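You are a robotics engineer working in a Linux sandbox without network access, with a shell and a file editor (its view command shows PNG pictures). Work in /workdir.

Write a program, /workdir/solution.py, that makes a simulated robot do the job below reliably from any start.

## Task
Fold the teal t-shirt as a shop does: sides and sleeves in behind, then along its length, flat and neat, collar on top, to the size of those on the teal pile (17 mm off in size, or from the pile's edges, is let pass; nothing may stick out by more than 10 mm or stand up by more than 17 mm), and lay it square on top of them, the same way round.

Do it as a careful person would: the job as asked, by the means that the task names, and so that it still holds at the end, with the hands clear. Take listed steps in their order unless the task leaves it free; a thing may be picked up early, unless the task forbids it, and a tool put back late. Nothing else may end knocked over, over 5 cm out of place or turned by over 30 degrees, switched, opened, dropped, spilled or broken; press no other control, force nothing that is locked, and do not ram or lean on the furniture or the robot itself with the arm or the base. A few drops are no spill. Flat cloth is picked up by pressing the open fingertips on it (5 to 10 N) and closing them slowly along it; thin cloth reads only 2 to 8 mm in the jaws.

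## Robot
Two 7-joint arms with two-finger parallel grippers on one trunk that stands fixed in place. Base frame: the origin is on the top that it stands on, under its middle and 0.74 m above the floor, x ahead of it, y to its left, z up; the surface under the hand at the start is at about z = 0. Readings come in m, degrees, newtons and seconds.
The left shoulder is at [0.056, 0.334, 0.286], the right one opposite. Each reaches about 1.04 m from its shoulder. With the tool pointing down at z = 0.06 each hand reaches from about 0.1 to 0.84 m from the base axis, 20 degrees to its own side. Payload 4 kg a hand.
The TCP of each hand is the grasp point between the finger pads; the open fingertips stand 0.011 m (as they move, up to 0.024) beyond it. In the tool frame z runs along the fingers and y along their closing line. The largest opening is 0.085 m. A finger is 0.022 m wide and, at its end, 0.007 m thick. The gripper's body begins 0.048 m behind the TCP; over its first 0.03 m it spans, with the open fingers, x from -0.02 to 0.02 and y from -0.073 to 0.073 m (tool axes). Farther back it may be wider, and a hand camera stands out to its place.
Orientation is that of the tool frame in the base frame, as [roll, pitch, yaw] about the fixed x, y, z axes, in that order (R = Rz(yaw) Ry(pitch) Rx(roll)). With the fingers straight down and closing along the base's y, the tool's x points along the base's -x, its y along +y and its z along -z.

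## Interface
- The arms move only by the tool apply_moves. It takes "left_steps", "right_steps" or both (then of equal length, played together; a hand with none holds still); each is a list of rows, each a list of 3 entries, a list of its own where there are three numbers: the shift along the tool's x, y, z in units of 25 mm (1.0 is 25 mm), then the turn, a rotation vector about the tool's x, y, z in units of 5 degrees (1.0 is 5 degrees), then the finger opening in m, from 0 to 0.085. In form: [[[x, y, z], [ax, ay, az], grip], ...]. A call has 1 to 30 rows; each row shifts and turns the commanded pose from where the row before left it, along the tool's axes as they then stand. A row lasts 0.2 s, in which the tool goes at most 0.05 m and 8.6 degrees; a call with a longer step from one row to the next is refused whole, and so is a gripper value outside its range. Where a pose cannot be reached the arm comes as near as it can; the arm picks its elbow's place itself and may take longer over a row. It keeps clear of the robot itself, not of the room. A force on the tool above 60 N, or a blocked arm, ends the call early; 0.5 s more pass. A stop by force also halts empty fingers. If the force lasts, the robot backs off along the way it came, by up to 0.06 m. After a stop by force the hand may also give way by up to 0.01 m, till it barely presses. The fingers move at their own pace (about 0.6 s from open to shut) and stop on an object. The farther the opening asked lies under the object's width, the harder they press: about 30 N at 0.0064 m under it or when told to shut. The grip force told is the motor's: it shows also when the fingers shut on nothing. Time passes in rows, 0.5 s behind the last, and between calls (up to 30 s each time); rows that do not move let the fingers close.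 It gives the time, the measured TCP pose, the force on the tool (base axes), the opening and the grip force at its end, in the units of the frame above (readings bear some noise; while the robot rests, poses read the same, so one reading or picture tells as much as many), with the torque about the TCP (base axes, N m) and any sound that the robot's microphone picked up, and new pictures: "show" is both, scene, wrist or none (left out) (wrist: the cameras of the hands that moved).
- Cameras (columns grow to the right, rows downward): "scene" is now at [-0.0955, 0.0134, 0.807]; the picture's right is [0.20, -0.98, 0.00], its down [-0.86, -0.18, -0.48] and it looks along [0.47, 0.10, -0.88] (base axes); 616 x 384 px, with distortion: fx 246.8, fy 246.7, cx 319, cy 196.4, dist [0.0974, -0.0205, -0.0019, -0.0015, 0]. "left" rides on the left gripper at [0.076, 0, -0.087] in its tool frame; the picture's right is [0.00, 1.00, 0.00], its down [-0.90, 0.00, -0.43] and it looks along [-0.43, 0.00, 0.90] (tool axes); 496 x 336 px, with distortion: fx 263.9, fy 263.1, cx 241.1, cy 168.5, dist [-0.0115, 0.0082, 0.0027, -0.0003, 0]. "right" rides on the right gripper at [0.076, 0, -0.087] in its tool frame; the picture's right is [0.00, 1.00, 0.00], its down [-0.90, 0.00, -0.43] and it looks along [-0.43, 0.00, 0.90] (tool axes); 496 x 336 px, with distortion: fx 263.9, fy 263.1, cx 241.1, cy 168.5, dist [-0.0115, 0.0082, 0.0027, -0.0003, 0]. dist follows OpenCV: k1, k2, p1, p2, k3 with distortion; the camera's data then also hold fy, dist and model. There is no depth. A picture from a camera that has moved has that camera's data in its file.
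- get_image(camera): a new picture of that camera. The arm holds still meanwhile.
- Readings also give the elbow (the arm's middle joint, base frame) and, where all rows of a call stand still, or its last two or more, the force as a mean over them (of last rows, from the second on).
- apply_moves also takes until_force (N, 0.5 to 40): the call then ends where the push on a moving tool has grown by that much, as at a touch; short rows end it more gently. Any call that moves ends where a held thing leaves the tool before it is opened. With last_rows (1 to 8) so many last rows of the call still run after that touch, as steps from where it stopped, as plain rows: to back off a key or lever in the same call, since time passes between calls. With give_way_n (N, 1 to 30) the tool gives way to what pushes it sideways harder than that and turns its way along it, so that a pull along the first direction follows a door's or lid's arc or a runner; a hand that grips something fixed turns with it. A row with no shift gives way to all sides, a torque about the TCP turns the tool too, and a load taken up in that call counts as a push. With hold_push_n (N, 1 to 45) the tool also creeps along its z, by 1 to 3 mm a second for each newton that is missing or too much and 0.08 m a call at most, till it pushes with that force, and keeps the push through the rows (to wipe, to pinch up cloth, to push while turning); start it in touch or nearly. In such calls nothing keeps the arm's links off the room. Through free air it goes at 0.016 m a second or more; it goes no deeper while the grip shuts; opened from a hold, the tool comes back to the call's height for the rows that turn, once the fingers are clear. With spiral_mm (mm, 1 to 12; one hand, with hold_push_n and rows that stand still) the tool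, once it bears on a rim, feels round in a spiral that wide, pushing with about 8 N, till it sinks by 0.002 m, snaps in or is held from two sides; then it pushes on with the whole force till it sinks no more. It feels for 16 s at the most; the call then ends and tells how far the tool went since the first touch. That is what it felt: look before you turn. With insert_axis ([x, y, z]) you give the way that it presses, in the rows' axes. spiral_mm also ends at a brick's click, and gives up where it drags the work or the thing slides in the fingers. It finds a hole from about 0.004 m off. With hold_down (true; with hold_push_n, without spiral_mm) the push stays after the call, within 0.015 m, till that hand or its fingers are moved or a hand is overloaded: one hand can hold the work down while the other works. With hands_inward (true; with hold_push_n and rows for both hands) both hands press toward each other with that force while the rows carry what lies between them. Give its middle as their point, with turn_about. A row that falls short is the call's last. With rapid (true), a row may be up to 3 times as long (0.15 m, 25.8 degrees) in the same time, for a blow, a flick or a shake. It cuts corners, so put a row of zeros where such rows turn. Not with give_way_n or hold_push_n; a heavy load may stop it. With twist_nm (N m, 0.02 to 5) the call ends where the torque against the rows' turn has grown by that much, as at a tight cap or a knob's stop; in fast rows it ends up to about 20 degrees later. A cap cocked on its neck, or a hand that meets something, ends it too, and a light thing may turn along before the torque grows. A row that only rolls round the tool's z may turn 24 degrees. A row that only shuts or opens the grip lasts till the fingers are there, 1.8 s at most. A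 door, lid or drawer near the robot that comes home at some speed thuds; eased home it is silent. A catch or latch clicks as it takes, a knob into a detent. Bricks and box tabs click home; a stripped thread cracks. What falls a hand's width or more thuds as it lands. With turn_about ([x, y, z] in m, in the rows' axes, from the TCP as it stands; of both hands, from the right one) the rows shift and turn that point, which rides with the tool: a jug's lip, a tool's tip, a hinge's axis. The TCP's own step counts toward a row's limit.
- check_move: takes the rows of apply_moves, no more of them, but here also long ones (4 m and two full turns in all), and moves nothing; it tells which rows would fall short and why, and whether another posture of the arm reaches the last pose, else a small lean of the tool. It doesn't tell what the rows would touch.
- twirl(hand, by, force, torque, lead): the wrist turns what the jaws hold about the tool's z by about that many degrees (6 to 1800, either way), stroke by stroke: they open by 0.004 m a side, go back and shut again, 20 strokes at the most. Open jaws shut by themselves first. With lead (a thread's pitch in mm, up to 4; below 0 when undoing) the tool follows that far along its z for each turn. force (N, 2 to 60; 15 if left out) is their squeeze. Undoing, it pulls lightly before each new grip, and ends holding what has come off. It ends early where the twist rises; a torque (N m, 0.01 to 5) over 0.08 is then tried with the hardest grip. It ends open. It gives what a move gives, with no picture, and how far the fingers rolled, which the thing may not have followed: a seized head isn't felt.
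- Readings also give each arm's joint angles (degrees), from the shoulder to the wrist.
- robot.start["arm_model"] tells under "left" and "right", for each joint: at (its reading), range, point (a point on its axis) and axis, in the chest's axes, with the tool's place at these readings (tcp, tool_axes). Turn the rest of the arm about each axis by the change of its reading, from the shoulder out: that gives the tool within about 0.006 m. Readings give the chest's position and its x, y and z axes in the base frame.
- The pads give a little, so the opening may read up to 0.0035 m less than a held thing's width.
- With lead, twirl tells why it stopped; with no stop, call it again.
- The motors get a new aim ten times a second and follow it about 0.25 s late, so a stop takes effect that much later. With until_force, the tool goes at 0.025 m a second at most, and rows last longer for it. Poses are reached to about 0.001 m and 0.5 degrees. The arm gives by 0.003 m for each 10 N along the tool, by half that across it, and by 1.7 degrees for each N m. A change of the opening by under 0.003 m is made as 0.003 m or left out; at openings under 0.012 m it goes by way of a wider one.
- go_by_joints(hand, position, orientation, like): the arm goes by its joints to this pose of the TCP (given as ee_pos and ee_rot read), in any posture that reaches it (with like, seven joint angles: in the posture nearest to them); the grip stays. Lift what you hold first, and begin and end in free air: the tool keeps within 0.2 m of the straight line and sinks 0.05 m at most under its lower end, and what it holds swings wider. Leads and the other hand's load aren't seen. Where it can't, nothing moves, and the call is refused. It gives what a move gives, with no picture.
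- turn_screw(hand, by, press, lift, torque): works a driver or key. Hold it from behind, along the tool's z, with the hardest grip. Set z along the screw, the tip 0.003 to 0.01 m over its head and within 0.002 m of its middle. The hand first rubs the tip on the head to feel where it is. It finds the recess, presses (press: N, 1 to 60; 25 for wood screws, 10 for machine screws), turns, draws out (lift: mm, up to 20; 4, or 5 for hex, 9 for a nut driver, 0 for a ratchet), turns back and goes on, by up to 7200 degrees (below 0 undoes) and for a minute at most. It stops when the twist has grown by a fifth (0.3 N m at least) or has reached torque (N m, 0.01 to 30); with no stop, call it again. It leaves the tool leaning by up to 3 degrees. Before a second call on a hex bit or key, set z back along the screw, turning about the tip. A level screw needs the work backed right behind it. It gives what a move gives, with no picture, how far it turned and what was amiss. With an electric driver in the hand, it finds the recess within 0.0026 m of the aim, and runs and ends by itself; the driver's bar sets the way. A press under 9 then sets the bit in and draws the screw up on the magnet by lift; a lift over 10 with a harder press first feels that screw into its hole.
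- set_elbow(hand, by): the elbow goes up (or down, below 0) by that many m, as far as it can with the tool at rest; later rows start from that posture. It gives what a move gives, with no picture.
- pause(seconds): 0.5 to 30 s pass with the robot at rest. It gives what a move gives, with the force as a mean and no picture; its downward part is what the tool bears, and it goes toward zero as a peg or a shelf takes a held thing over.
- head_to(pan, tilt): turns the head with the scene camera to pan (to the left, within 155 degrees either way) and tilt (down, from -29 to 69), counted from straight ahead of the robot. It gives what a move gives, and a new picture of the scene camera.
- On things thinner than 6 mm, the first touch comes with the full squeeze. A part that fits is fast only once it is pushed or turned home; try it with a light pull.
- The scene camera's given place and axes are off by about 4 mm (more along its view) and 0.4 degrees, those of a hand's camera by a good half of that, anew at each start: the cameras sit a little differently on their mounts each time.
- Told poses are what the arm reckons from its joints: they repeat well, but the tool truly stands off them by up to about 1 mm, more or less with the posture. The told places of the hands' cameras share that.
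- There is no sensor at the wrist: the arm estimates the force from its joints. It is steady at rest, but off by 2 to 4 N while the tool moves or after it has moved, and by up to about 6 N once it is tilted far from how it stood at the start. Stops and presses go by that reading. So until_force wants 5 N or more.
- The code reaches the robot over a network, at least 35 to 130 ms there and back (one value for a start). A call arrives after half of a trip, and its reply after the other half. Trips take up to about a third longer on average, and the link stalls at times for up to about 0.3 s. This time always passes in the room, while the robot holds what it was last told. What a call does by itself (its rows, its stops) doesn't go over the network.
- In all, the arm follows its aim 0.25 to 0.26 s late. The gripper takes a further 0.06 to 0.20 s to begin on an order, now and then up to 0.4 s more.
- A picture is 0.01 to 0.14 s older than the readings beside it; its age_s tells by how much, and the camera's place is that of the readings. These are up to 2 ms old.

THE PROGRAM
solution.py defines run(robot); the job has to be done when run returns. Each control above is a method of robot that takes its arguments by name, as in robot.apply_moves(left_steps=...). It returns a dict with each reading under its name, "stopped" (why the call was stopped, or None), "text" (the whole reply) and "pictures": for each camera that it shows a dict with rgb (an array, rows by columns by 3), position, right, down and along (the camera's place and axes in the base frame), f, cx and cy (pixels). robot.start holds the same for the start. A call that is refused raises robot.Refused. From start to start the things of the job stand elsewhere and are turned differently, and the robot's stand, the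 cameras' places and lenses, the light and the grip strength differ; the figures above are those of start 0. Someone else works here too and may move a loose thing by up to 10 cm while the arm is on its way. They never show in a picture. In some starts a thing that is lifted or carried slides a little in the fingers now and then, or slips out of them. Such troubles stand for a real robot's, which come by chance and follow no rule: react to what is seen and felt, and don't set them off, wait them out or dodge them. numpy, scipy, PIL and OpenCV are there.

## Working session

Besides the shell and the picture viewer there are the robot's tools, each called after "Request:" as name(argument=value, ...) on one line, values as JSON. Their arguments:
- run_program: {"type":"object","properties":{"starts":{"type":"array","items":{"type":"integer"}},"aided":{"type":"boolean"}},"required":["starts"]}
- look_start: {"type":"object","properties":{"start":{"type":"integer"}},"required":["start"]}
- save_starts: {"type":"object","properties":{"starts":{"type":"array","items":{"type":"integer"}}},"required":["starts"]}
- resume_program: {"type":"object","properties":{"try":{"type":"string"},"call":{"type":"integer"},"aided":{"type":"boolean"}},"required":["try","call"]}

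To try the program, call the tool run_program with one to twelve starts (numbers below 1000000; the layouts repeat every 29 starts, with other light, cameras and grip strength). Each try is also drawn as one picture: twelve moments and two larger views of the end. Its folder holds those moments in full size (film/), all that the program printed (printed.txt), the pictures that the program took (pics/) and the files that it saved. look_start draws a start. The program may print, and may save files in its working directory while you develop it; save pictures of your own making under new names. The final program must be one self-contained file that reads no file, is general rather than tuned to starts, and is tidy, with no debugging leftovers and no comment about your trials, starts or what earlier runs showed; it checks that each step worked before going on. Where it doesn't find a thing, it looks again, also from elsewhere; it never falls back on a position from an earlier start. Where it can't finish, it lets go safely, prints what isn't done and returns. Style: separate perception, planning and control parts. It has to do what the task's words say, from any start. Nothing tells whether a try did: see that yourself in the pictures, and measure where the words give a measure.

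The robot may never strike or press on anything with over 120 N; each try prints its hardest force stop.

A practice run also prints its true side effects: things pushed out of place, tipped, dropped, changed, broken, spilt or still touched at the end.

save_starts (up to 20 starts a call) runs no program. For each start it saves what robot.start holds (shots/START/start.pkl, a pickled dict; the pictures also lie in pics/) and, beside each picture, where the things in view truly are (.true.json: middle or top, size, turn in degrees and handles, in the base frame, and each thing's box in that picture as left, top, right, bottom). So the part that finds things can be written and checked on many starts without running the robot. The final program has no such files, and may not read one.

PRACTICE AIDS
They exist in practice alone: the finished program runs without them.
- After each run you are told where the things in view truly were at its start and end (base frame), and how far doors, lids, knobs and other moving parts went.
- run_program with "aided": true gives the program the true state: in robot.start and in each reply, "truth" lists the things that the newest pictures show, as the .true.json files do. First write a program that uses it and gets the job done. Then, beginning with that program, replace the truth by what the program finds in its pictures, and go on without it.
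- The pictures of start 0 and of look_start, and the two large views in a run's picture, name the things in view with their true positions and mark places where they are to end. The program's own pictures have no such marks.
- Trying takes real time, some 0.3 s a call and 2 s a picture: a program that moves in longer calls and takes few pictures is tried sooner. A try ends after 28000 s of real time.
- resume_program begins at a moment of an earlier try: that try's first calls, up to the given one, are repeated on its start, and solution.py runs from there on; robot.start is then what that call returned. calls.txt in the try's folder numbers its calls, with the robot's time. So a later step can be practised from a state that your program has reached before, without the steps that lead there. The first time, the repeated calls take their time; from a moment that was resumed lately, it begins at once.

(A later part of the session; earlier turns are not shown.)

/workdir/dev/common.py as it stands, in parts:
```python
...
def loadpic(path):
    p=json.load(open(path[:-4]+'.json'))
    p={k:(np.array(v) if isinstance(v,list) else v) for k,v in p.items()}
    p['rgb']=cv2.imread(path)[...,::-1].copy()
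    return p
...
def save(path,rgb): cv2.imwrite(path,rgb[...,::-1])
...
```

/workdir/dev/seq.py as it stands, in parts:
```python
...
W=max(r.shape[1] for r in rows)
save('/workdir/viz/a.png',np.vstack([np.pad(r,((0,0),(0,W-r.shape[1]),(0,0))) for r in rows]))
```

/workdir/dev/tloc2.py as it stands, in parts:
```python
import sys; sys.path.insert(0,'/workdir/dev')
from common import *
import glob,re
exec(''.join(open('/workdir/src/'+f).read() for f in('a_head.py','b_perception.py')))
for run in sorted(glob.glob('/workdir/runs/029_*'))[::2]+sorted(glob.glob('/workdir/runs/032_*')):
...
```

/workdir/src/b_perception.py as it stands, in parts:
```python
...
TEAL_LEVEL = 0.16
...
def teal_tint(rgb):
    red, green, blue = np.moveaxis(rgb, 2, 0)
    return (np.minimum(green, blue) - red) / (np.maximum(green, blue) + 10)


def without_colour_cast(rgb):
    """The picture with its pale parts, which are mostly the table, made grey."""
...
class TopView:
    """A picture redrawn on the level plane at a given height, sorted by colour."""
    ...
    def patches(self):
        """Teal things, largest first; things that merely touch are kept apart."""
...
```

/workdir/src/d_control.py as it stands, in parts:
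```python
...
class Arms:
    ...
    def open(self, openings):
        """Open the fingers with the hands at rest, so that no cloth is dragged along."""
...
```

Request:
run_program(starts=[100,87,93,89,91,102,103,104,105,106,107,108], aided=true)

```text
start 100: the program ran to its end; ended at 267 s after 129 calls; force stops 0; side effects: none; picture: runs/036_start100/film.png
truly, at the start (base frame, m): teal t-shirt middle [0.357, 0.009, 0.002], its own corners (two of the hem, then the upper outer ends) [[0.591, -0.154, 0.002], [0.586, 0.179, 0.002], [0.238, 0.259, 0.003], [0.246, -0.245, 0.003]], the middle of its top edge [0.154, 0.006, 0.002], 100% lying open; folded teal t-shirt middle [0.355, -0.377, 0.031], turned 105.0 degrees; folded teal t-shirt middle [0.345, -0.389, 0.01], turned 102.0 degrees; dye lot cards box middle [0.565, 0.385, 0.03], turned -90.0 degrees; purple shade leaf middle [0.386, 0.495, 0.016], turned -91.0 degrees; orange shade leaf middle [0.312, 0.495, 0.016], turned -89.0 degrees
truly, at the end (base frame, m): teal t-shirt middle [0.362, -0.378, 0.052], its own corners (two of the hem, then the upper outer ends) [[0.282, -0.444, 0.047], [0.249, -0.335, 0.05], [0.326, -0.423, 0.046], [0.307, -0.355, 0.061]], the middle of its top edge [0.248, -0.397, 0.043], 29% lying open; dye lot cards box middle [0.565, 0.385, 0.03], turned -90.0 degrees; purple shade leaf middle [0.386, 0.495, 0.016], turned -91.0 degrees; folded teal t-shirt middle [0.355, -0.376, 0.031], turned 105.0 degrees; orange shade leaf middle [0.312, 0.495, 0.016], turned -89.0 degrees; folded teal t-shirt middle [0.345, -0.389, 0.01], turned 102.0 degrees; leaf rest middle [0.275, 0.495, 0.007], turned -90.0 degrees; blue shade leaf middle [0.238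, 0.495, 0.016], turned -93.0 degrees; yellow shade leaf middle [0.164, 0.495, 0.016], turned -88.0 degrees
STACK s -119..112 t -95..103 disc 5 9 dh -2.2 | disc [361, -368] hd 13.0 col -121 len 227 L 90 87 80 70 R 104 101 94 86
  top 83 corners [(99, -84), (97, 79), (-99, 102), (-98, -90)]
STACK s -116..114 t -102..98 disc 11 4 dh -1.5 | disc [368, -371] hd 13.6 col -125 len 228 L 92 92 84 72 R 106 103 97 87
  top 70 corners [(102, -90), (104, 78), (-96, 95), (-96, -99)]
TUCKS 2
STACK s -118..114 t -97..98 disc 11 4 dh -2.7 | disc [368, -371] hd 12.4 col -125 len 228 L 90 91 84 73 R 103 102 96 87
  top 73 corners [(102, -90), (104, 78), (-96, 96), (-95, -95)]
TUCKS 0
REPAT
STACK s -117..114 t -99..98 disc 10 3 dh -2.1 | disc [368, -372] hd 13.0 col -125 len 228 L 92 92 85 72 R 104 102 96 86
  top 71 corners [(102, -91), (104, 78), (-96, 95), (-98, -98)]
STACK s -117..114 t -99..98 disc 10 3 dh -2.2 | disc [368, -372] hd 12.9 col -125 len 228 L 91 92 85 72 R 104 102 97 87
  top 71 corners [(102, -91), (104, 78), (-96, 96), (-98, -97)]
The shirt lies folded on the pile.

start 87: the program ran to its end; ended at 281 s after 135 calls; force stops 0; side effects: none; picture: runs/036_start87/film.png
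truly, at the start (base frame, m): teal t-shirt middle [0.376, 0.048, 0.002], its own corners (two of the hem, then the upper outer ends) [[0.608, -0.117, 0.002], [0.607, 0.216, 0.002], [0.26, 0.299, 0.003], [0.262, -0.205, 0.003]], the middle of its top edge [0.173, 0.047, 0.002], 100% lying open; dye lot cards box middle [0.615, 0.435, 0.03], turned -90.0 degrees; folded teal t-shirt middle [0.528, -0.328, 0.031], turned 85.0 degrees; folded teal t-shirt middle [0.518, -0.327, 0.01], turned 83.0 degrees; purple shade leaf middle [0.436, 0.545, 0.016], turned -91.0 degrees; orange shade leaf middle [0.362, 0.545, 0.016], turned -89.0 degrees; leaf rest middle [0.325, 0.545, 0.007], turned -90.0 degrees; blue shade leaf middle [0.288, 0.545, 0.016], turned -93.0 degrees
truly, at the end (base frame, m): teal t-shirt middle [0.526, -0.327, 0.053], its own corners (two of the hem, then the upper outer ends) [[0.413, -0.365, 0.043], [0.434, -0.273, 0.046], [0.458, -0.355, 0.057], [0.494, -0.264, 0.059]], the middle of its top edge [0.416, -0.328, 0.042], 27% lying open; folded teal t-shirt middle [0.529, -0.328, 0.031], turned 85.0 degrees; dye lot cards box middle [0.615, 0.435, 0.03], turned -90.0 degrees; folded teal t-shirt middle [0.518, -0.327, 0.01], turned 83.0 degrees; purple shade leaf middle [0.436, 0.545, 0.016], turned -91.0 degrees; orange shade leaf middle [0.362, 0.545, 0.016], turned -89.0 degrees; leaf rest middle [0.325, 0.545, 0.007], turned -90.0 degrees; blue shade leaf middle [0.288, 0.545, 0.016], turned -93.0 degrees; yellow shade leaf middle [0.214, 0.545, 0.016], turned -88.0 degrees
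STACK s -130..113 t -94..104 disc 3 -7 dh -2.4 | disc [530, -334] hd -6.9 col -131 len 239 L 106 103 94 92 R 89 86 78 74
  top 85 corners [(99, 70), (-99, 96), (-102, -92), (83, -84)]
STACK s -119..113 t -95..106 disc 5 -6 dh -3.7 | disc [532, -332] hd -8.3 col -124 len 232 L 107 102 95 83 R 95 90 83 75
  top 69 corners [(104, 72), (-97, 99), (-100, -97), (90, -89)]
TUCKS 3
STACK s -119..113 t -96..101 disc 5 -6 dh -3.0 | disc [533, -333] hd -7.6 col -124 len 231 L 103 102 94 83 R 93 89 84 71
  top 69 corners [(104, 72), (-102, 88), (-100, -97), (90, -89)]
TUCKS 0
REPAT
STACK s -119..113 t -95..104 disc 5 -6 dh -3.5 | disc [532, -332] hd -8.0 col -124 len 231 L 104 102 94 82 R 94 90 83 73
  top 70 corners [(104, 72), (-97, 97), (-100, -97), (90, -89)]
STACK s -120..113 t -95..104 disc 5 -5 dh -3.3 | disc [532, -332] hd -7.9 col -125 len 232 L 104 102 94 83 R 94 90 84 76
  top 70 corners [(104, 72), (-97, 96), (-100, -97), (90, -89)]
The shirt lies folded on the pile.

start 93: the program ran to its end; ended at 238 s after 109 calls; force stops 0; side effects: none; picture: runs/036_start93/film.png
truly, at the start (base frame, m): teal t-shirt middle [0.384, 0.017, 0.002], its own corners (two of the hem, then the upper outer ends) [[0.615, -0.15, 0.002], [0.616, 0.183, 0.002], [0.27, 0.27, 0.003], [0.269, -0.235, 0.003]], the middle of its top edge [0.181, 0.017, 0.002], 100% lying open; dye lot cards box middle [0.565, 0.385, 0.03], turned -90.0 degrees; folded teal t-shirt middle [0.383, -0.374, 0.031], turned 94.0 degrees; folded teal t-shirt middle [0.371, -0.38, 0.01], turned 91.0 degrees; purple shade leaf middle [0.386, 0.495, 0.016], turned -91.0 degrees; orange shade leaf middle [0.312, 0.495, 0.016], turned -89.0 degrees; leaf rest middle [0.275, 0.495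, 0.007], turned -90.0 degrees
truly, at the end (base frame, m): teal t-shirt middle [0.386, -0.371, 0.053], its own corners (two of the hem, then the upper outer ends) [[0.309, -0.461, 0.044], [0.294, -0.354, 0.051], [0.365, -0.361, 0.06], [0.337, -0.331, 0.058]], the middle of its top edge [0.272, -0.374, 0.043], 29% lying open; dye lot cards box middle [0.565, 0.385, 0.03], turned -90.0 degrees; purple shade leaf middle [0.386, 0.495, 0.016], turned -91.0 degrees; folded teal t-shirt middle [0.384, -0.374, 0.031], turned 94.0 degrees; orange shade leaf middle [0.312, 0.495, 0.016], turned -89.0 degrees; folded teal t-shirt middle [0.371, -0.38, 0.01], turned 91.0 degrees; leaf rest middle [0.275, 0.495, 0.007], turned -90.0 degrees; blue shade leaf middle [0.238, 0.495, 0.016], turned -93.0 degrees; yellow shade leaf middle [0.164, 0.495, 0.016], turned -88.0 degrees
STACK s -117..111 t -102..99 disc -2 5 dh 1.1 | disc [381, -370] hd 5.2 col -115 len 227 L 93 90 85 71 R 101 99 95 76
  top 86 corners [(91, -83), (98, 81), (-106, 93), (-95, -93)]
STACK s -119..111 t -100..100 disc 2 9 dh 0.5 | disc [384, -367] hd 4.5 col -121 len 229 L 91 91 88 73 R 102 102 101 81
  top 74 corners [(93, -84), (104, 87), (-106, 98), (-97, -87)]
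TUCKS 0
The shirt lies folded on the pile.

start 89: the program ran to its end; ended at 238 s after 109 calls; force stops 0; side effects: none; picture: runs/036_start89/film.png
truly, at the start (base frame, m): teal t-shirt middle [0.395, -0.007, 0.002], its own corners (two of the hem, then the upper outer ends) [[0.64, -0.152, 0.002], [0.611, 0.18, 0.002], [0.258, 0.235, 0.003], [0.304, -0.268, 0.003]], the middle of its top edge [0.193, -0.025, 0.002], 100% lying open; folded teal t-shirt middle [0.501, -0.336, 0.031], turned 91.0 degrees; folded teal t-shirt middle [0.491, -0.34, 0.01], turned 88.0 degrees; dye lot cards box middle [0.565, 0.385, 0.03], turned -90.0 degrees; purple shade leaf middle [0.386, 0.495, 0.016], turned -91.0 degrees; orange shade leaf middle [0.312, 0.495, 0.016], turned -89.0 degrees
truly, at the end (base frame, m): teal t-shirt middle [0.507, -0.338, 0.052], its own corners (two of the hem, then the upper outer ends) [[0.412, -0.4, 0.052], [0.407, -0.312, 0.048], [0.459, -0.34, 0.057], [0.458, -0.301, 0.057]], the middle of its top edge [0.394, -0.334, 0.043], 29% lying open; dye lot cards box middle [0.565, 0.385, 0.03], turned -90.0 degrees; purple shade leaf middle [0.386, 0.495, 0.016], turned -91.0 degrees; folded teal t-shirt middle [0.502, -0.336, 0.031], turned 91.0 degrees; orange shade leaf middle [0.312, 0.495, 0.016], turned -89.0 degrees; folded teal t-shirt middle [0.491, -0.34, 0.01], turned 88.0 degrees; leaf rest middle [0.275, 0.495, 0.007], turned -90.0 degrees; blue shade leaf middle [0.238, 0.495, 0.016], turned -93.0 degrees; yellow shade leaf middle [0.164, 0.495, 0.016], turned -88.0 degrees
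STACK s -117..112 t -101..96 disc 2 3 dh -0.2 | disc [506, -335] hd 0.9 col -118 len 228 L 92 87 81 72 R 103 99 94 73
  top 85 corners [(99, -73), (94, 80), (-106, 90), (-102, -87)]
STACK s -115..114 t -100..100 disc 8 6 dh -0.6 | disc [512, -332] hd 0.5 col -123 len 226 L 93 89 83 71 R 105 103 96 77
  top 73 corners [(103, -76), (103, 83), (-103, 94), (-96, -93)]
TUCKS 0
The shirt lies folded on the pile.

start 91: the program ran to its end; ended at 297 s after 135 calls; force stops 0; side effects: none; picture: runs/036_start91/film.png
truly, at the start (base frame, m): teal t-shirt middle [0.405, 0.04, 0.002], its own corners (two of the hem, then the upper outer ends) [[0.646, -0.113, 0.002], [0.626, 0.219, 0.002], [0.276, 0.285, 0.003], [0.305, -0.219, 0.003]], the middle of its top edge [0.202, 0.028, 0.002], 100% lying open; dye lot cards box middle [0.615, 0.435, 0.03], turned -90.0 degrees; folded teal t-shirt middle [0.517, -0.342, 0.031], turned 98.0 degrees; folded teal t-shirt middle [0.506, -0.353, 0.01], turned 96.0 degrees; purple shade leaf middle [0.436, 0.545, 0.016], turned -91.0 degrees; orange shade leaf middle [0.362, 0.545, 0.016], turned -89.0 degrees; leaf rest middle [0.325, 0.545, 0.007], turned -90.0 degrees; blue shade leaf middle [0.288, 0.545, 0.016], turned -93.0 degrees; yellow shade leaf middle [0.214, 0.545, 0.016], turned -88.0 degrees
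truly, at the end (base frame, m): teal t-shirt middle [0.521, -0.339, 0.053], its own corners (two of the hem, then the upper outer ends) [[0.429, -0.403, 0.049], [0.42, -0.309, 0.051], [0.477, -0.364, 0.053], [0.463, -0.319, 0.06]], the middle of its top edge [0.41, -0.353, 0.044], 28% lying open; folded teal t-shirt middle [0.518, -0.342, 0.031], turned 98.0 degrees; dye lot cards box middle [0.615, 0.435, 0.03], turned -90.0 degrees; purple shade leaf middle [0.436, 0.545, 0.016], turned -91.0 degrees; folded teal t-shirt middle [0.506, -0.353, 0.01], turned 96.0 degrees; orange shade leaf middle [0.362, 0.545, 0.016], turned -89.0 degrees; leaf rest middle [0.325, 0.545, 0.007], turned -90.0 degrees; blue shade leaf middle [0.288, 0.545, 0.016], turned -93.0 degrees; yellow shade leaf middle [0.214, 0.545, 0.016], turned -88.0 degrees
STACK s -114..112 t -102..102 disc 2 4 dh -1.4 | disc [518, -339] hd 7.2 col -116 len 225 L 96 91 83 70 R 107 102 92 78
  top 84 corners [(94, -83), (96, 80), (-101, 92), (-87, -97)]
STACK s -115..113 t -100..104 disc 7 7 dh -0.9 | disc [523, -335] hd 7.8 col -122 len 226 L 94 92 86 70 R 106 106 97 79
  top 72 corners [(95, -83), (97, 90), (-102, 96), (-85, -97)]
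TUCKS 3
STACK s -116..113 t -100..96 disc 7 7 dh 1.3 | disc [524, -335] hd 9.9 col -123 len 226 L 87 89 85 70 R 104 104 97 79
  top 75 corners [(95, -83), (97, 90), (-101, 95), (-85, -97)]
TUCKS 0
REPAT
STACK s -115..113 t -100..99 disc 7 8 dh 0.7 | disc [523, -335] hd 9.3 col -122 len 226 L 88 90 84 70 R 106 105 97 79
  top 72 corners [(95, -83), (97, 90), (-103, 96), (-85, -97)]
STACK s -116..113 t -100..99 disc 7 8 dh 0.8 | disc [523, -335] hd 9.4 col -122 len 226 L 89 90 85 70 R 105 105 97 79
  top 72 corners [(95, -83), (97, 90), (-103, 96), (-85, -97)]
The shirt lies folded on the pile.

start 102: the program ran to its end; ended at 320 s after 159 calls; force stops 0; side effects: none; picture: runs/036_start102/film.png
truly, at the start (base frame, m): teal t-shirt middle [0.321, 0.091, 0.002], its own corners (two of the hem, then the upper outer ends) [[0.555, -0.072, 0.002], [0.55, 0.261, 0.002], [0.202, 0.341, 0.003], [0.21, -0.163, 0.003]], the middle of its top edge [0.118, 0.088, 0.002], 100% lying open; folded teal t-shirt middle [0.413, -0.285, 0.031], turned 87.0 degrees; folded teal t-shirt middle [0.403, -0.285, 0.01], turned 85.0 degrees; dye lot cards box middle [0.565, 0.485, 0.03], turned -90.0 degrees; purple shade leaf middle [0.386, 0.595, 0.016], turned -91.0 degrees; orange shade leaf middle [0.312, 0.595, 0.016], turned -89.0 degrees; leaf rest middle [0.275, 0.595, 0.007], turned -90.0 degrees; blue shade leaf middle [0.238, 0.595, 0.016], turned -93.0 degrees; yellow shade leaf middle [0.164, 0.595, 0.016], turned -88.0 degrees
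truly, at the end (base frame, m): teal t-shirt middle [0.421, -0.29, 0.052], its own corners (two of the hem, then the upper outer ends) [[0.319, -0.34, 0.045], [0.332, -0.233, 0.047], [0.366, -0.33, 0.05], [0.369, -0.256, 0.055]], the middle of its top edge [0.305, -0.267, 0.043], 30% lying open; folded teal t-shirt middle [0.413, -0.285, 0.031], turned 87.0 degrees; dye lot cards box middle [0.565, 0.485, 0.03], turned -90.0 degrees; folded teal t-shirt middle [0.403, -0.285, 0.01], turned 85.0 degrees; purple shade leaf middle [0.386, 0.595, 0.016], turned -91.0 degrees; orange shade leaf middle [0.312, 0.595, 0.016], turned -89.0 degrees; leaf rest middle [0.275, 0.595, 0.007], turned -90.0 degrees; blue shade leaf middle [0.238, 0.595, 0.016], turned -93.0 degrees; yellow shade leaf middle [0.164, 0.595, 0.016], turned -88.0 degrees
STACK s -116..110 t -98..109 disc 8 10 dh -3.1 | disc [425, -277] hd -5.6 col -121 len 222 L 95 89 82 67 R 112 105 97 86
  top 83 corners [(104, 78), (-91, 103), (-98, -91), (94, -91)]
STACK s -117..117 t -102..107 disc 11 8 dh -3.8 | disc [428, -279] hd -6.4 col -125 len 229 L 93 88 83 76 R 115 111 103 92
  top 70 corners [(115, 79), (-94, 103), (-92, -102), (95, -100)]
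TUCKS 7
STACK s -117..118 t -99..99 disc 12 8 dh -2.6 | disc [429, -279] hd -5.2 col -126 len 230 L 86 87 82 76 R 106 108 102 87
  top 74 corners [(115, 79), (-92, 100), (-99, -90), (100, -86)]
TUCKS 0
REPAT
STACK s -120..117 t -101..103 disc 11 7 dh -3.7 | disc [427, -280] hd -6.3 col -127 len 230 L 90 88 83 77 R 112 110 103 90
  top 72 corners [(115, 78), (-94, 103), (-96, -99), (92, -99)]
STACK s -119..117 t -101..103 disc 11 7 dh -3.7 | disc [427, -280] hd -6.3 col -126 len 230 L 90 88 82 77 R 112 110 103 91
  top 72 corners [(115, 78), (-95, 103), (-96, -99), (92, -99)]
The shirt lies folded on the pile.

start 103: the program ran to its end; ended at 279 s after 129 calls; force stops 0; side effects: none; picture: runs/036_start103/film.png
truly, at the start (base frame, m): teal t-shirt middle [0.357, -0.058, 0.002], its own corners (two of the hem, then the upper outer ends) [[0.595, -0.216, 0.002], [0.582, 0.117, 0.002], [0.233, 0.189, 0.003], [0.252, -0.315, 0.003]], the middle of its top edge [0.154, -0.066, 0.002], 100% lying open; folded teal t-shirt middle [0.362, -0.442, 0.031], turned 103.0 degrees; dye lot cards box middle [0.565, 0.335, 0.03], turned -90.0 degrees; folded teal t-shirt middle [0.352, -0.454, 0.01], turned 100.0 degrees; purple shade leaf middle [0.386, 0.445, 0.016], turned -91.0 degrees
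truly, at the end (base frame, m): teal t-shirt middle [0.365, -0.443, 0.052], its own corners (two of the hem, then the upper outer ends) [[0.278, -0.526, 0.047], [0.275, -0.431, 0.05], [0.336, -0.432, 0.059], [0.313, -0.426, 0.06]], the middle of its top edge [0.253, -0.477, 0.042], 30% lying open; purple shade leaf middle [0.386, 0.445, 0.016], turned -91.0 degrees; dye lot cards box middle [0.565, 0.335, 0.03], turned -90.0 degrees; orange shade leaf middle [0.312, 0.445, 0.016], turned -89.0 degrees; folded teal t-shirt middle [0.362, -0.442, 0.031], turned 103.0 degrees; leaf rest middle [0.275, 0.445, 0.007], turned -90.0 degrees; blue shade leaf middle [0.238, 0.445, 0.016], turned -93.0 degrees; folded teal t-shirt middle [0.352, -0.454, 0.01], turned 100.0 degrees; yellow shade leaf middle [0.164, 0.445, 0.016], turned -88.0 degrees; leaflet middle [0.559, 0.68, 0.133], turned -90.0 degrees; back cover middle [0.36, 0.68, 0.036], turned -90.0 degrees; cover rest middle [0.36, 0.68, 0.007], turned -90.0 degrees
STACK s -121..112 t -103..98 disc -1 1 dh -0.4 | disc [363, -443] hd 12.9 col -120 len 231 L 96 95 89 80 R 103 102 96 80
  top 78 corners [(96, -83), (99, 83), (-107, 90), (-101, -96)]
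STACK s -122..112 t -103..99 disc 3 -1 dh -0.9 | disc [368, -444] hd 12.4 col -125 len 232 L 96 98 94 85 R 100 102 96 84
  top 69 corners [(98, -86), (104, 84), (-107, 92), (-102, -95)]
TUCKS 2
STACK s -122..112 t -100..99 disc 3 -1 dh -1.9 | disc [368, -444] hd 11.4 col -126 len 233 L 95 98 94 87 R 100 96 95 87
  top 70 corners [(98, -86), (104, 84), (-107, 92), (-102, -95)]
TUCKS 0
REPAT
STACK s -122..112 t -103..99 disc 2 -2 dh -1.5 | disc [368, -445] hd 11.8 col -125 len 233 L 96 99 95 87 R 99 100 96 87
  top 69 corners [(96, -88), (104, 84), (-107, 92), (-103, -95)]
STACK s -121..113 t -103..99 disc 3 -3 dh -1.5 | disc [368, -445] hd 11.8 col -125 len 233 L 97 99 95 88 R 99 100 95 86
  top 69 corners [(96, -88), (104, 84), (-107, 92), (-103, -95)]
The shirt lies folded on the pile.

start 104: the program ran to its end; ended at 280 s after 135 calls; force stops 0; side effects: none; picture: runs/036_start104/film.png
truly, at the start (base frame, m): teal t-shirt middle [0.37, -0.014, 0.002], its own corners (two of the hem, then the upper outer ends) [[0.591, -0.194, 0.002], [0.611, 0.138, 0.002], [0.271, 0.245, 0.003], [0.24, -0.258, 0.003]], the middle of its top edge [0.167, -0.001, 0.002], 100% lying open; folded teal t-shirt middle [0.493, -0.367, 0.031], turned 86.0 degrees; folded teal t-shirt middle [0.483, -0.366, 0.01], turned 84.0 degrees; dye lot cards box middle [0.565, 0.385, 0.03], turned -90.0 degrees; purple shade leaf middle [0.386, 0.495, 0.016], turned -91.0 degrees; orange shade leaf middle [0.312, 0.495, 0.016], turned -89.0 degrees; leaf rest middle [0.275, 0.495, 0.007], turned -90.0 degrees; blue shade leaf middle [0.238, 0.495, 0.016], turned -93.0 degrees
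truly, at the end (base frame, m): teal t-shirt middle [0.499, -0.372, 0.053], its own corners (two of the hem, then the upper outer ends) [[0.395, -0.418, 0.044], [0.407, -0.335, 0.049], [0.459, -0.347, 0.058], [0.452, -0.325, 0.058]], the middle of its top edge [0.385, -0.366, 0.043], 27% lying open; dye lot cards box middle [0.565, 0.385, 0.03], turned -90.0 degrees; purple shade leaf middle [0.386, 0.495, 0.016], turned -91.0 degrees; folded teal t-shirt middle [0.493, -0.367, 0.031], turned 86.0 degrees; orange shade leaf middle [0.312, 0.495, 0.016], turned -89.0 degrees; folded teal t-shirt middle [0.483, -0.366, 0.01], turned 84.0 degrees; leaf rest middle [0.275, 0.495, 0.007], turned -90.0 degrees; blue shade leaf middle [0.238, 0.495, 0.016], turned -93.0 degrees; yellow shade leaf middle [0.164, 0.495, 0.016], turned -88.0 degrees
STACK s -115..111 t -101..89 disc 1 -1 dh 0.9 | disc [496, -371] hd -2.8 col -115 len 223 L 89 90 83 71 R 98 94 90 74
  top 80 corners [(104, -74), (96, 81), (-110, 81), (-100, -93)]
STACK s -114..115 t -102..88 disc 7 -1 dh 0.7 | disc [502, -371] hd -3.0 col -120 len 226 L 90 89 86 73 R 99 97 92 78
  top 71 corners [(108, -79), (104, 82), (-107, 83), (-98, -94)]
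TUCKS 3
STACK s -114..115 t -97..88 disc 7 -1 dh -0.7 | disc [502, -371] hd -4.4 col -121 len 227 L 88 89 86 74 R 92 94 91 80
  top 74 corners [(104, 82), (-107, 83), (-99, -91), (100, -87)]
TUCKS 0
REPAT
STACK s -114..115 t -98..88 disc 6 -1 dh -0.2 | disc [501, -371] hd -3.9 col -120 len 227 L 88 89 86 75 R 95 97 92 79
  top 71 corners [(104, 82), (-107, 83), (-102, -93), (107, -80)]
STACK s -114..115 t -98..88 disc 6 -2 dh -0.4 | disc [501, -372] hd -4.0 col -120 len 227 L 89 89 87 75 R 94 95 91 78
  top 71 corners [(104, 82), (-107, 83), (-102, -92), (107, -80)]
The shirt lies folded on the pile.

start 105: the program ran to its end; ended at 281 s after 135 calls; force stops 0; side effects: none; picture: runs/036_start105/film.png
truly, at the start (base frame, m): teal t-shirt middle [0.391, 0.002, 0.002], its own corners (two of the hem, then the upper outer ends) [[0.611, -0.179, 0.002], [0.633, 0.154, 0.002], [0.293, 0.262, 0.003], [0.26, -0.242, 0.003]], the middle of its top edge [0.188, 0.015, 0.002], 100% lying open; dye lot cards box middle [0.615, 0.385, 0.03], turned -90.0 degrees; folded teal t-shirt middle [0.39, -0.396, 0.031], turned 78.0 degrees; folded teal t-shirt middle [0.38, -0.394, 0.01], turned 75.0 degrees; purple shade leaf middle [0.436, 0.495, 0.016], turned -91.0 degrees; orange shade leaf middle [0.362, 0.495, 0.016], turned -89.0 degrees; leaf rest middle [0.325, 0.495, 0.007], turned -90.0 degrees; blue shade leaf middle [0.288, 0.495, 0.016], turned -93.0 degrees
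truly, at the end (base frame, m): teal t-shirt middle [0.397, -0.402, 0.053], its own corners (two of the hem, then the upper outer ends) [[0.3, -0.418, 0.044], [0.317, -0.347, 0.051], [0.364, -0.391, 0.055], [0.356, -0.356, 0.056]], the middle of its top edge [0.283, -0.378, 0.043], 29% lying open; purple shade leaf middle [0.436, 0.495, 0.016], turned -91.0 degrees; orange shade leaf middle [0.362, 0.495, 0.016], turned -89.0 degrees; dye lot cards box middle [0.615, 0.385, 0.03], turned -90.0 degrees; folded teal t-shirt middle [0.391, -0.395, 0.031], turned 78.0 degrees; leaf rest middle [0.325, 0.495, 0.007], turned -90.0 degrees; blue shade leaf middle [0.288, 0.495, 0.016], turned -93.0 degrees; folded teal t-shirt middle [0.38, -0.394, 0.01], turned 75.0 degrees; yellow shade leaf middle [0.214, 0.495, 0.016], turned -88.0 degrees
STACK s -116..110 t -104..97 disc 1 1 dh 0.2 | disc [395, -396] hd -11.6 col -117 len 225 L 96 90 87 73 R 100 101 92 78
  top 87 corners [(100, 78), (-98, 89), (-96, -101), (92, -88)]
STACK s -117..116 t -102..94 disc 5 -1 dh -0.6 | disc [399, -399] hd -12.4 col -122 len 231 L 94 93 88 76 R 101 100 94 91
  top 71 corners [(104, 78), (-106, 85), (-98, -101), (102, -90)]
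TUCKS 3
STACK s -117..116 t -97..95 disc 5 -0 dh -2.2 | disc [399, -398] hd -14.0 col -124 len 233 L 92 92 89 77 R 97 97 94 90
  top 73 corners [(104, 78), (-106, 85), (-96, -95), (102, -90)]
TUCKS 0
REPAT
STACK s -117..116 t -102..93 disc 5 -3 dh -0.7 | disc [398, -401] hd -12.6 col -122 len 232 L 95 93 90 77 R 99 99 94 90
  top 70 corners [(103, 77), (-107, 84), (-99, -100), (102, -90)]
STACK s -117..116 t -102..93 disc 4 -4 dh -0.8 | disc [397, -401] hd -12.6 col -121 len 232 L 95 94 91 77 R 98 98 93 89
  top 71 corners [(103, 77), (-107, 83), (-99, -99), (102, -90)]
The shirt lies folded on the pile.

start 106: the program ran to its end; ended at 332 s after 163 calls; force stops 0; side effects: none; picture: runs/036_start106/film.png
truly, at the start (base frame, m): teal t-shirt middle [0.332, 0.0, 0.002], its own corners (two of the hem, then the upper outer ends) [[0.57, -0.158, 0.002], [0.557, 0.175, 0.002], [0.208, 0.247, 0.003], [0.227, -0.257, 0.003]], the middle of its top edge [0.129, -0.008, 0.002], 100% lying open; folded teal t-shirt middle [0.363, -0.4, 0.031], turned 92.0 degrees; folded teal t-shirt middle [0.352, -0.405, 0.01], turned 90.0 degrees; dye lot cards box middle [0.565, 0.385, 0.03], turned -90.0 degrees; purple shade leaf middle [0.386, 0.495, 0.016], turned -91.0 degrees; orange shade leaf middle [0.312, 0.495, 0.016], turned -89.0 degrees
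truly, at the end (base frame, m): teal t-shirt middle [0.366, -0.397, 0.052], its own corners (two of the hem, then the upper outer ends) [[0.291, -0.502, 0.03], [0.296, -0.359, 0.046], [0.343, -0.368, 0.064], [0.32, -0.361, 0.06]], the middle of its top edge [0.243, -0.402, 0.039], 31% lying open; dye lot cards box middle [0.565, 0.385, 0.03], turned -90.0 degrees; purple shade leaf middle [0.386, 0.495, 0.016], turned -91.0 degrees; folded teal t-shirt middle [0.363, -0.4, 0.031], turned 92.0 degrees; orange shade leaf middle [0.312, 0.495, 0.016], turned -89.0 degrees; folded teal t-shirt middle [0.352, -0.405, 0.01], turned 90.0 degrees; leaf rest middle [0.275, 0.495, 0.007], turned -90.0 degrees; blue shade leaf middle [0.238, 0.495, 0.016], turned -93.0 degrees
STACK s -120..111 t -111..100 disc -7 -2 dh 4.7 | disc [362, -403] hd 7.2 col -116 len 233 L 101 99 89 80 R 89 106 92 79
  top 88 corners [(102, -74), (95, 84), (-102, 95), (-116, -84)]
STACK s -120..112 t -107..102 disc -5 5 dh 4.6 | disc [364, -395] hd 7.1 col -118 len 235 L 99 99 89 79 R 91 109 101 84
  top 75 corners [(101, -75), (99, 90), (-113, 97), (-111, -94)]
TUCKS 7
STACK s -119..112 t -101..98 disc -5 5 dh 4.3 | disc [364, -396] hd 6.8 col -117 len 234 L 97 93 89 80 R 89 102 98 82
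  top 76 corners [(101, -76), (99, 90), (-111, 97), (-110, -95)]
TUCKS 1
STACK s -119..112 t -101..97 disc -5 4 dh 4.2 | disc [364, -396] hd 6.8 col -118 len 234 L 97 93 89 80 R 90 102 98 83
  top 76 corners [(101, -76), (99, 90), (-111, 97), (-110, -95)]
REPAT
STACK s -119..111 t -103..101 disc -7 7 dh 4.4 | disc [362, -394] hd 6.9 col -115 len 233 L 98 95 88 79 R 92 106 101 83
  top 74 corners [(99, -76), (99, 91), (-112, 100), (-111, -95)]
STACK s -118..111 t -103..101 disc -8 6 dh 3.7 | disc [361, -395] hd 6.3 col -112 len 231 L 97 96 89 79 R 93 105 99 81
  top 72 corners [(99, -77), (99, 91), (-114, 100), (-112, -95)]
The shirt lies folded on the pile.

start 107: the program ran to its end; ended at 71 s after 29 calls; force stops 0; side effects: none; picture: runs/036_start107/film.png
truly, at the start (base frame, m): teal t-shirt middle [0.469, 0.003, 0.002], its own corners (two of the hem, then the upper outer ends) [[0.699, -0.165, 0.002], [0.702, 0.168, 0.002], [0.356, 0.256, 0.003], [0.352, -0.249, 0.003]], the middle of its top edge [0.266, 0.004, 0.002], 100% lying open; dye lot cards box middle [0.615, 0.385, 0.03], turned -90.0 degrees; folded teal t-shirt middle [0.496, -0.412, 0.031], turned 85.0 degrees; folded teal t-shirt middle [0.486, -0.41, 0.01], turned 82.0 degrees; purple shade leaf middle [0.436, 0.495, 0.016], turned -91.0 degrees; orange shade leaf middle [0.362, 0.495, 0.016], turned -89.0 degrees; leaf rest middle [0.325, 0.495, 0.007], turned -90.0 degrees
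truly, at the end (base frame, m): teal t-shirt middle [0.469, 0.003, 0.002], its own corners (two of the hem, then the upper outer ends) [[0.699, -0.165, 0.002], [0.702, 0.168, 0.002], [0.356, 0.256, 0.003], [0.352, -0.249, 0.003]], the middle of its top edge [0.266, 0.004, 0.002], 100% lying open; folded teal t-shirt middle [0.496, -0.412, 0.031], turned 85.0 degrees; folded teal t-shirt middle [0.486, -0.41, 0.01], turned 82.0 degrees; purple shade leaf middle [0.436, 0.495, 0.016], turned -91.0 degrees; orange shade leaf middle [0.362, 0.495, 0.016], turned -89.0 degrees; dye lot cards box middle [0.615, 0.385, 0.03], turned -90.0 degrees; leaf rest middle [0.325, 0.495, 0.007], turned -90.0 degrees; blue shade leaf middle [0.288, 0.495, 0.016], turned -93.0 degrees; yellow shade leaf middle [0.214, 0.495, 0.016], turned -88.0 degrees
LET GO
Not done (the cloth is not where it was): find the pile and the shirt, fold the left side in, fold the right side in, fold the shirt onto the pile, flatten it, square it with the pile

start 108: the program ran to its end; ended at 279 s after 135 calls; force stops 0; side effects: none; picture: runs/036_start108/film.png
truly, at the start (base frame, m): teal t-shirt middle [0.338, -0.015, 0.002], its own corners (two of the hem, then the upper outer ends) [[0.576, -0.173, 0.002], [0.563, 0.16, 0.002], [0.214, 0.232, 0.003], [0.233, -0.272, 0.003]], the middle of its top edge [0.135, -0.023, 0.002], 100% lying open; folded teal t-shirt middle [0.481, -0.388, 0.031], turned 87.0 degrees; folded teal t-shirt middle [0.471, -0.388, 0.01], turned 84.0 degrees; dye lot cards box middle [0.565, 0.385, 0.03], turned -90.0 degrees; purple shade leaf middle [0.386, 0.495, 0.016], turned -91.0 degrees; orange shade leaf middle [0.312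, 0.495, 0.016], turned -89.0 degrees
truly, at the end (base frame, m): teal t-shirt middle [0.485, -0.386, 0.052], its own corners (two of the hem, then the upper outer ends) [[0.4, -0.422, 0.047], [0.418, -0.336, 0.052], [0.445, -0.4, 0.056], [0.422, -0.36, 0.054]], the middle of its top edge [0.363, -0.38, 0.041], 31% lying open; dye lot cards box middle [0.565, 0.385, 0.03], turned -90.0 degrees; purple shade leaf middle [0.386, 0.495, 0.016], turned -91.0 degrees; folded teal t-shirt middle [0.481, -0.388, 0.031], turned 87.0 degrees; orange shade leaf middle [0.312, 0.495, 0.016], turned -89.0 degrees; folded teal t-shirt middle [0.471, -0.388, 0.01], turned 84.0 degrees; leaf rest middle [0.275, 0.495, 0.007], turned -90.0 degrees; blue shade leaf middle [0.238, 0.495, 0.016], turned -93.0 degrees; yellow shade leaf middle [0.164, 0.495, 0.016], turned -88.0 degrees
STACK s -124..112 t -102..101 disc -9 2 dh 0.8 | disc [475, -387] hd -2.2 col -114 len 234 L 95 94 85 82 R 102 100 92 90
  top 85 corners [(96, 78), (-104, 97), (-110, -90), (94, -82)]
STACK s -122..116 t -102..106 disc -3 4 dh -0.1 | disc [481, -386] hd -3.0 col -118 len 235 L 100 97 91 82 R 104 104 96 92
  top 71 corners [(96, 88), (-107, 101), (-103, -100), (99, -87)]
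TUCKS 3
STACK s -122..115 t -101..99 disc -4 4 dh 1.3 | disc [481, -386] hd -1.6 col -119 len 235 L 96 95 90 84 R 103 103 95 95
  top 72 corners [(96, 88), (-105, 101), (-103, -100), (99, -87)]
TUCKS 0
REPAT
STACK s -122..115 t -102..105 disc -4 4 dh 0.2 | disc [480, -385] hd -2.7 col -117 len 234 L 98 96 90 80 R 105 104 96 93
  top 72 corners [(96, 88), (-106, 102), (-103, -100), (99, -87)]
STACK s -121..115 t -102..105 disc -4 4 dh 0.3 | disc [480, -385] hd -2.6 col -117 len 234 L 98 96 91 80 R 104 104 95 93
  top 72 corners [(95, 88), (-106, 102), (-103, -100), (99, -87)]
The shirt lies folded on the pile.
```

```bash
cd /workdir && grep -E "^#|PILE" runs/036_start107/log.txt | cut -c1-110; ls runs/036_start107/pics/*.png; python3 - <<'EOF'
import sys; sys.path.insert(0,'/workdir/dev')
from common import *
import glob
exec(''.join(open('/workdir/src/'+f).read() for f in('a_head.py','b_perception.py')))
fs=sorted(glob.glob('/workdir/runs/036_start107/pics/*.png'))
ims=[]
for f in fs:
    if 'left' in f: continue
    p=loadpic(f); V=TopView(p,0.004,on_hand='scene' not in f)
    print(os.path.basename(f),[(round(x.area,3),x.centre.round(2)) for x in V.patches()])
    rgb=p['rgb']; t=teal_tint(without_colour_cast(cv2.GaussianBlur(rgb.astype(np.float32),(0,0),0.6)))
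    m=np.dstack([(np.clip(t/0.4,0,1)*255).astype(np.uint8)]*3); m[t>TEAL_LEVEL,0]=0
    ims.append(np.hstack([cv2.resize(rgb,(330,220)),cv2.resize(m,(330,220))]))
ims=ims[:8]
while len(ims)%2: ims.append(ims[0]*0)
save('/workdir/viz/a.png',np.vstack([np.hstack(ims[i:i+2]) for i in range(0,len(ims),2)]))
EOF
```

```text
#1 [5] t=9.7 go_by_joints persist/get_ready/swing_to stop=None
#2 [10] t=19.4 go_by_joints persist/get_ready/swing_to stop=None
#3 [12] t=21.6 apply_moves persist/get_ready/measure_pile/look_at_pile/observe/follow stop=None
#4 get_image persist/get_ready/measure_pile/look_at_pile/observe/picture 
PILE [ 0.504  -0.4153  0.    ] -3.3 0.199 x 0.179 top 0.035
#5 [15] t=23.9 apply_moves persist/get_ready/measure_pile/follow stop=None
#6 [18] t=28.9 apply_moves persist/get_ready/measure_pile/press stop=stopped in row 22 (right hand): the force
#7 [20] t=30.1 apply_moves persist/get_ready/measure_pile/follow stop=None
#8 [22] t=31.6 apply_moves persist/get_ready/measure_pile/look_at_pile/observe/follow stop=None
#9 get_image persist/get_ready/measure_pile/look_at_pile/observe/picture 
PILE [ 0.5008 -0.4143  0.    ] -3.7 0.206 x 0.178 top 0.041
#10 [29] t=36.4 apply_moves persist/get_ready/look_at_shirt/observe/follow stop=None
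#11 get_image persist/get_ready/look_at_shirt/observe/picture 
#12 [34] t=40.0 apply_moves persist/get_ready/look_at_shirt/observe/rest/follow stop=None
#13 [35] t=41.2 head_to persist/get_ready/look_at_shirt/observe/survey stop=None
#14 [39] t=45.2 apply_moves persist/get_ready/look_at_shirt/observe/follow stop=None
#15 get_image persist/get_ready/look_at_shirt/observe/picture 
#16 [42] t=48.8 apply_moves persist/get_ready/look_at_shirt/observe/rest/follow stop=None
#17 [44] t=49.9 head_to persist/get_ready/look_at_shirt/observe/survey stop=None
#18 [48] t=53.8 apply_moves persist/get_ready/look_at_shirt/observe/follow stop=None
#19 get_image persist/get_ready/look_at_shirt/observe/picture 
#20 [51] t=57.5 apply_moves persist/get_ready/look_at_shirt/observe/rest/follow stop=None
#21 [53] t=58.6 head_to persist/get_ready/look_at_shirt/observe/survey stop=None
#22 [57] t=62.6 apply_moves persist/get_ready/look_at_shirt/observe/follow stop=None
#23 get_image persist/get_ready/look_at_shirt/observe/picture 
#24 [60] t=65.5 apply_moves persist/get_ready/look_at_shirt/observe/rest/follow stop=None
#25 [62] t=66.6 head_to persist/get_ready/look_at_shirt/observe/survey stop=None
#26 [64] t=68.0 apply_moves let_go/open_and_raise/open stop=None
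#27 [64] t=68.7 apply_moves let_go/open_and_raise/follow stop=None
#28 [65] t=69.5 apply_moves let_go/rest/follow stop=None
#29 [67] t=71.0 apply_moves let_go/rest/follow stop=None
runs/036_start107/pics/000_left.png
runs/036_start107/pics/000_right.png
runs/036_start107/pics/000_scene.png
runs/036_start107/pics/006_right.png
runs/036_start107/pics/012_right.png
runs/036_start107/pics/015_right.png
runs/036_start107/pics/017_scene.png
runs/036_start107/pics/019_right.png
runs/036_start107/pics/022_scene.png
runs/036_start107/pics/024_right.png
runs/036_start107/pics/027_scene.png
runs/036_start107/pics/029_right.png
runs/036_start107/pics/032_scene.png
000_right.png []
000_scene.png [(np.float64(0.164), array([0.48, 0.01])), (np.float64(0.042), array([ 0.51, -0.42]))]
006_right.png [(np.float64(0.028), array([ 0.51, -0.41])), (np.float64(0.004), array([ 0.44, -0.48])), (np.float64(0.0), array([ 0.46, -0.46]))]
012_right.png [(np.float64(0.036), array([ 0.5 , -0.41]))]
015_right.png []
017_scene.png [(np.float64(0.163), array([0.48, 0.01])), (np.float64(0.042), array([ 0.51, -0.42]))]
019_right.png []
022_scene.png [(np.float64(0.163), array([0.48, 0.01])), (np.float64(0.042), array([ 0.51, -0.42]))]
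024_right.png []
027_scene.png [(np.float64(0.163), array([0.48, 0.01])), (np.float64(0.042), array([ 0.51, -0.42]))]
029_right.png []
032_scene.png [(np.float64(0.163), array([0.48, 0.01])), (np.float64(0.042), array([ 0.51, -0.42]))]
```

View /workdir/viz/a.png

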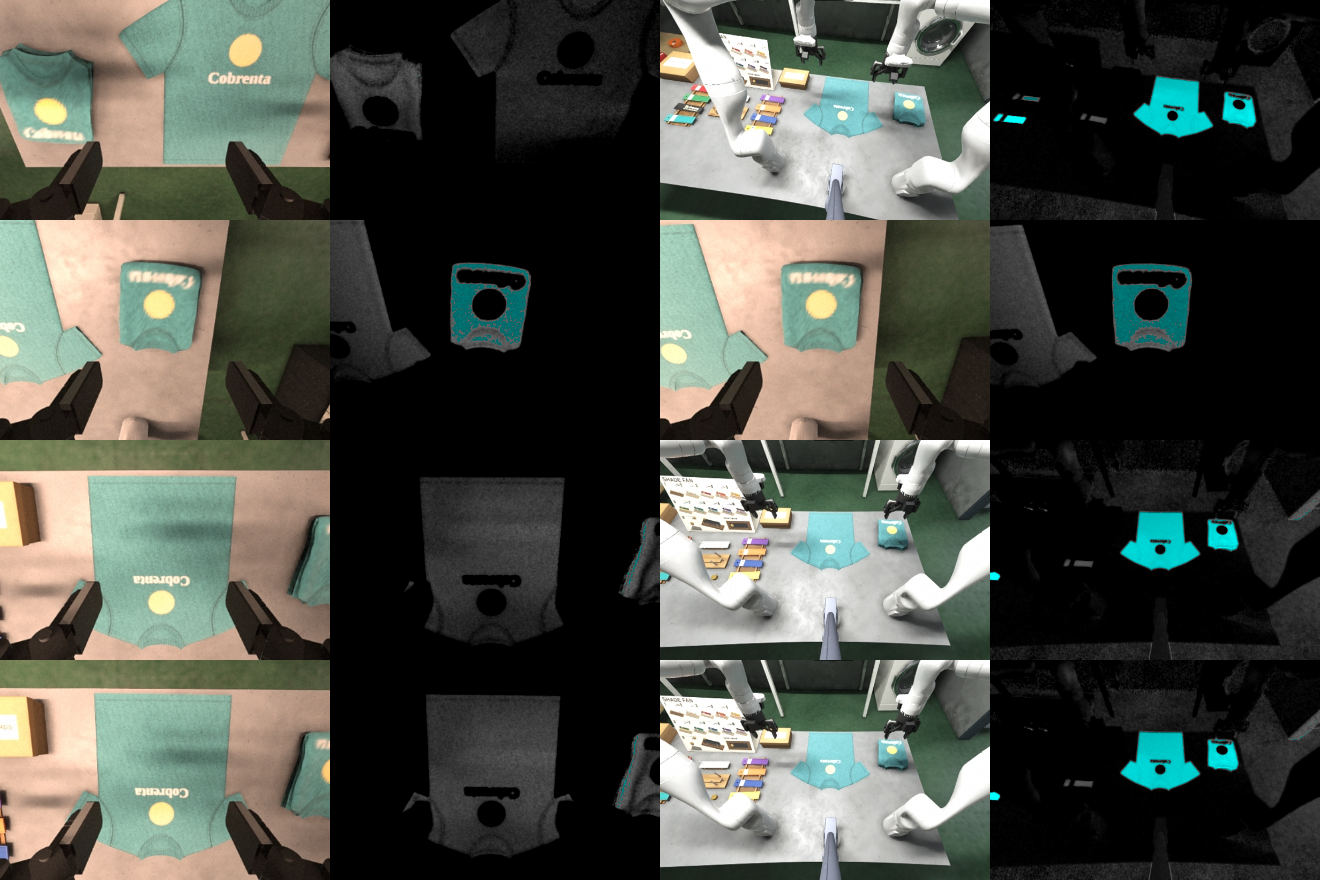

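Request:
save_starts(starts=[107,200,201,202,203,204,205,206,207,208,209,210,211,212,213,214,215,216,217,218])

```text
shots/107: start.pkl, pics/000_scene.true.json, pics/000_right.true.json, pics/000_left.true.json
shots/200: start.pkl, pics/000_scene.true.json, pics/000_right.true.json, pics/000_left.true.json
shots/201: start.pkl, pics/000_scene.true.json, pics/000_right.true.json, pics/000_left.true.json
shots/202: start.pkl, pics/000_scene.true.json, pics/000_right.true.json, pics/000_left.true.json
shots/203: start.pkl, pics/000_scene.true.json, pics/000_right.true.json, pics/000_left.true.json
shots/204: start.pkl, pics/000_scene.true.json, pics/000_right.true.json, pics/000_left.true.json
shots/205: start.pkl, pics/000_scene.true.json, pics/000_right.true.json, pics/000_left.true.json
shots/206: start.pkl, pics/000_scene.true.json, pics/000_right.true.json, pics/000_left.true.json
shots/207: start.pkl, pics/000_scene.true.json, pics/000_right.true.json, pics/000_left.true.json
shots/208: start.pkl, pics/000_scene.true.json, pics/000_right.true.json, pics/000_left.true.json
shots/209: start.pkl, pics/000_scene.true.json, pics/000_right.true.json, pics/000_left.true.json
shots/210: start.pkl, pics/000_scene.true.json, pics/000_right.true.json, pics/000_left.true.json
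shots/211: start.pkl, pics/000_scene.true.json, pics/000_right.true.json, pics/000_left.true.json
shots/212: start.pkl, pics/000_scene.true.json, pics/000_right.true.json, pics/000_left.true.json
shots/213: start.pkl, pics/000_scene.true.json, pics/000_right.true.json, pics/000_left.true.json
shots/214: start.pkl, pics/000_scene.true.json, pics/000_right.true.json, pics/000_left.true.json
shots/215: start.pkl, pics/000_scene.true.json, pics/000_right.true.json, pics/000_left.true.json
shots/216: start.pkl, pics/000_scene.true.json, pics/000_right.true.json, pics/000_left.true.json
shots/217: start.pkl, pics/000_scene.true.json, pics/000_right.true.json, pics/000_left.true.json
shots/218: start.pkl, pics/000_scene.true.json, pics/000_right.true.json, pics/000_left.true.json
```

Request:
save_starts(starts=[219,220,221,222,223,224,225,226,227,228,229,230,231,232,233,234,235,236,237,238])

```text
shots/219: start.pkl, pics/000_scene.true.json, pics/000_right.true.json, pics/000_left.true.json
shots/220: start.pkl, pics/000_scene.true.json, pics/000_right.true.json, pics/000_left.true.json
shots/221: start.pkl, pics/000_scene.true.json, pics/000_right.true.json, pics/000_left.true.json
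shots/222: start.pkl, pics/000_scene.true.json, pics/000_right.true.json, pics/000_left.true.json
shots/223: start.pkl, pics/000_scene.true.json, pics/000_right.true.json, pics/000_left.true.json
shots/224: start.pkl, pics/000_scene.true.json, pics/000_right.true.json, pics/000_left.true.json
shots/225: start.pkl, pics/000_scene.true.json, pics/000_right.true.json, pics/000_left.true.json
shots/226: start.pkl, pics/000_scene.true.json, pics/000_right.true.json, pics/000_left.true.json
shots/227: start.pkl, pics/000_scene.true.json, pics/000_right.true.json, pics/000_left.true.json
shots/228: start.pkl, pics/000_scene.true.json, pics/000_right.true.json, pics/000_left.true.json
shots/229: start.pkl, pics/000_scene.true.json, pics/000_right.true.json, pics/000_left.true.json
shots/230: start.pkl, pics/000_scene.true.json, pics/000_right.true.json, pics/000_left.true.json
shots/231: start.pkl, pics/000_scene.true.json, pics/000_right.true.json, pics/000_left.true.json
shots/232: start.pkl, pics/000_scene.true.json, pics/000_right.true.json, pics/000_left.true.json
shots/233: start.pkl, pics/000_scene.true.json, pics/000_right.true.json, pics/000_left.true.json
shots/234: start.pkl, pics/000_scene.true.json, pics/000_right.true.json, pics/000_left.true.json
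shots/235: start.pkl, pics/000_scene.true.json, pics/000_right.true.json, pics/000_left.true.json
shots/236: start.pkl, pics/000_scene.true.json, pics/000_right.true.json, pics/000_left.true.json
shots/237: start.pkl, pics/000_scene.true.json, pics/000_right.true.json, pics/000_left.true.json
shots/238: start.pkl, pics/000_scene.true.json, pics/000_right.true.json, pics/000_left.true.json
```

Request:
save_starts(starts=[239,240,241,242,243,244,245,246,247,248,249,250,251,252,253,254,255,256,257,258])

```text
shots/239: start.pkl, pics/000_scene.true.json, pics/000_right.true.json, pics/000_left.true.json
shots/240: start.pkl, pics/000_scene.true.json, pics/000_right.true.json, pics/000_left.true.json
shots/241: start.pkl, pics/000_scene.true.json, pics/000_right.true.json, pics/000_left.true.json
shots/242: start.pkl, pics/000_scene.true.json, pics/000_right.true.json, pics/000_left.true.json
shots/243: start.pkl, pics/000_scene.true.json, pics/000_right.true.json, pics/000_left.true.json
shots/244: start.pkl, pics/000_scene.true.json, pics/000_right.true.json, pics/000_left.true.json
shots/245: start.pkl, pics/000_scene.true.json, pics/000_right.true.json, pics/000_left.true.json
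shots/246: start.pkl, pics/000_scene.true.json, pics/000_right.true.json, pics/000_left.true.json
shots/247: start.pkl, pics/000_scene.true.json, pics/000_right.true.json, pics/000_left.true.json
shots/248: start.pkl, pics/000_scene.true.json, pics/000_right.true.json, pics/000_left.true.json
shots/249: start.pkl, pics/000_scene.true.json, pics/000_right.true.json, pics/000_left.true.json
shots/250: start.pkl, pics/000_scene.true.json, pics/000_right.true.json, pics/000_left.true.json
shots/251: start.pkl, pics/000_scene.true.json, pics/000_right.true.json, pics/000_left.true.json
shots/252: start.pkl, pics/000_scene.true.json, pics/000_right.true.json, pics/000_left.true.json
shots/253: start.pkl, pics/000_scene.true.json, pics/000_right.true.json, pics/000_left.true.json
shots/254: start.pkl, pics/000_scene.true.json, pics/000_right.true.json, pics/000_left.true.json
shots/255: start.pkl, pics/000_scene.true.json, pics/000_right.true.json, pics/000_left.true.json
shots/256: start.pkl, pics/000_scene.true.json, pics/000_right.true.json, pics/000_left.true.json
shots/257: start.pkl, pics/000_scene.true.json, pics/000_right.true.json, pics/000_left.true.json
shots/258: start.pkl, pics/000_scene.true.json, pics/000_right.true.json, pics/000_left.true.json
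```

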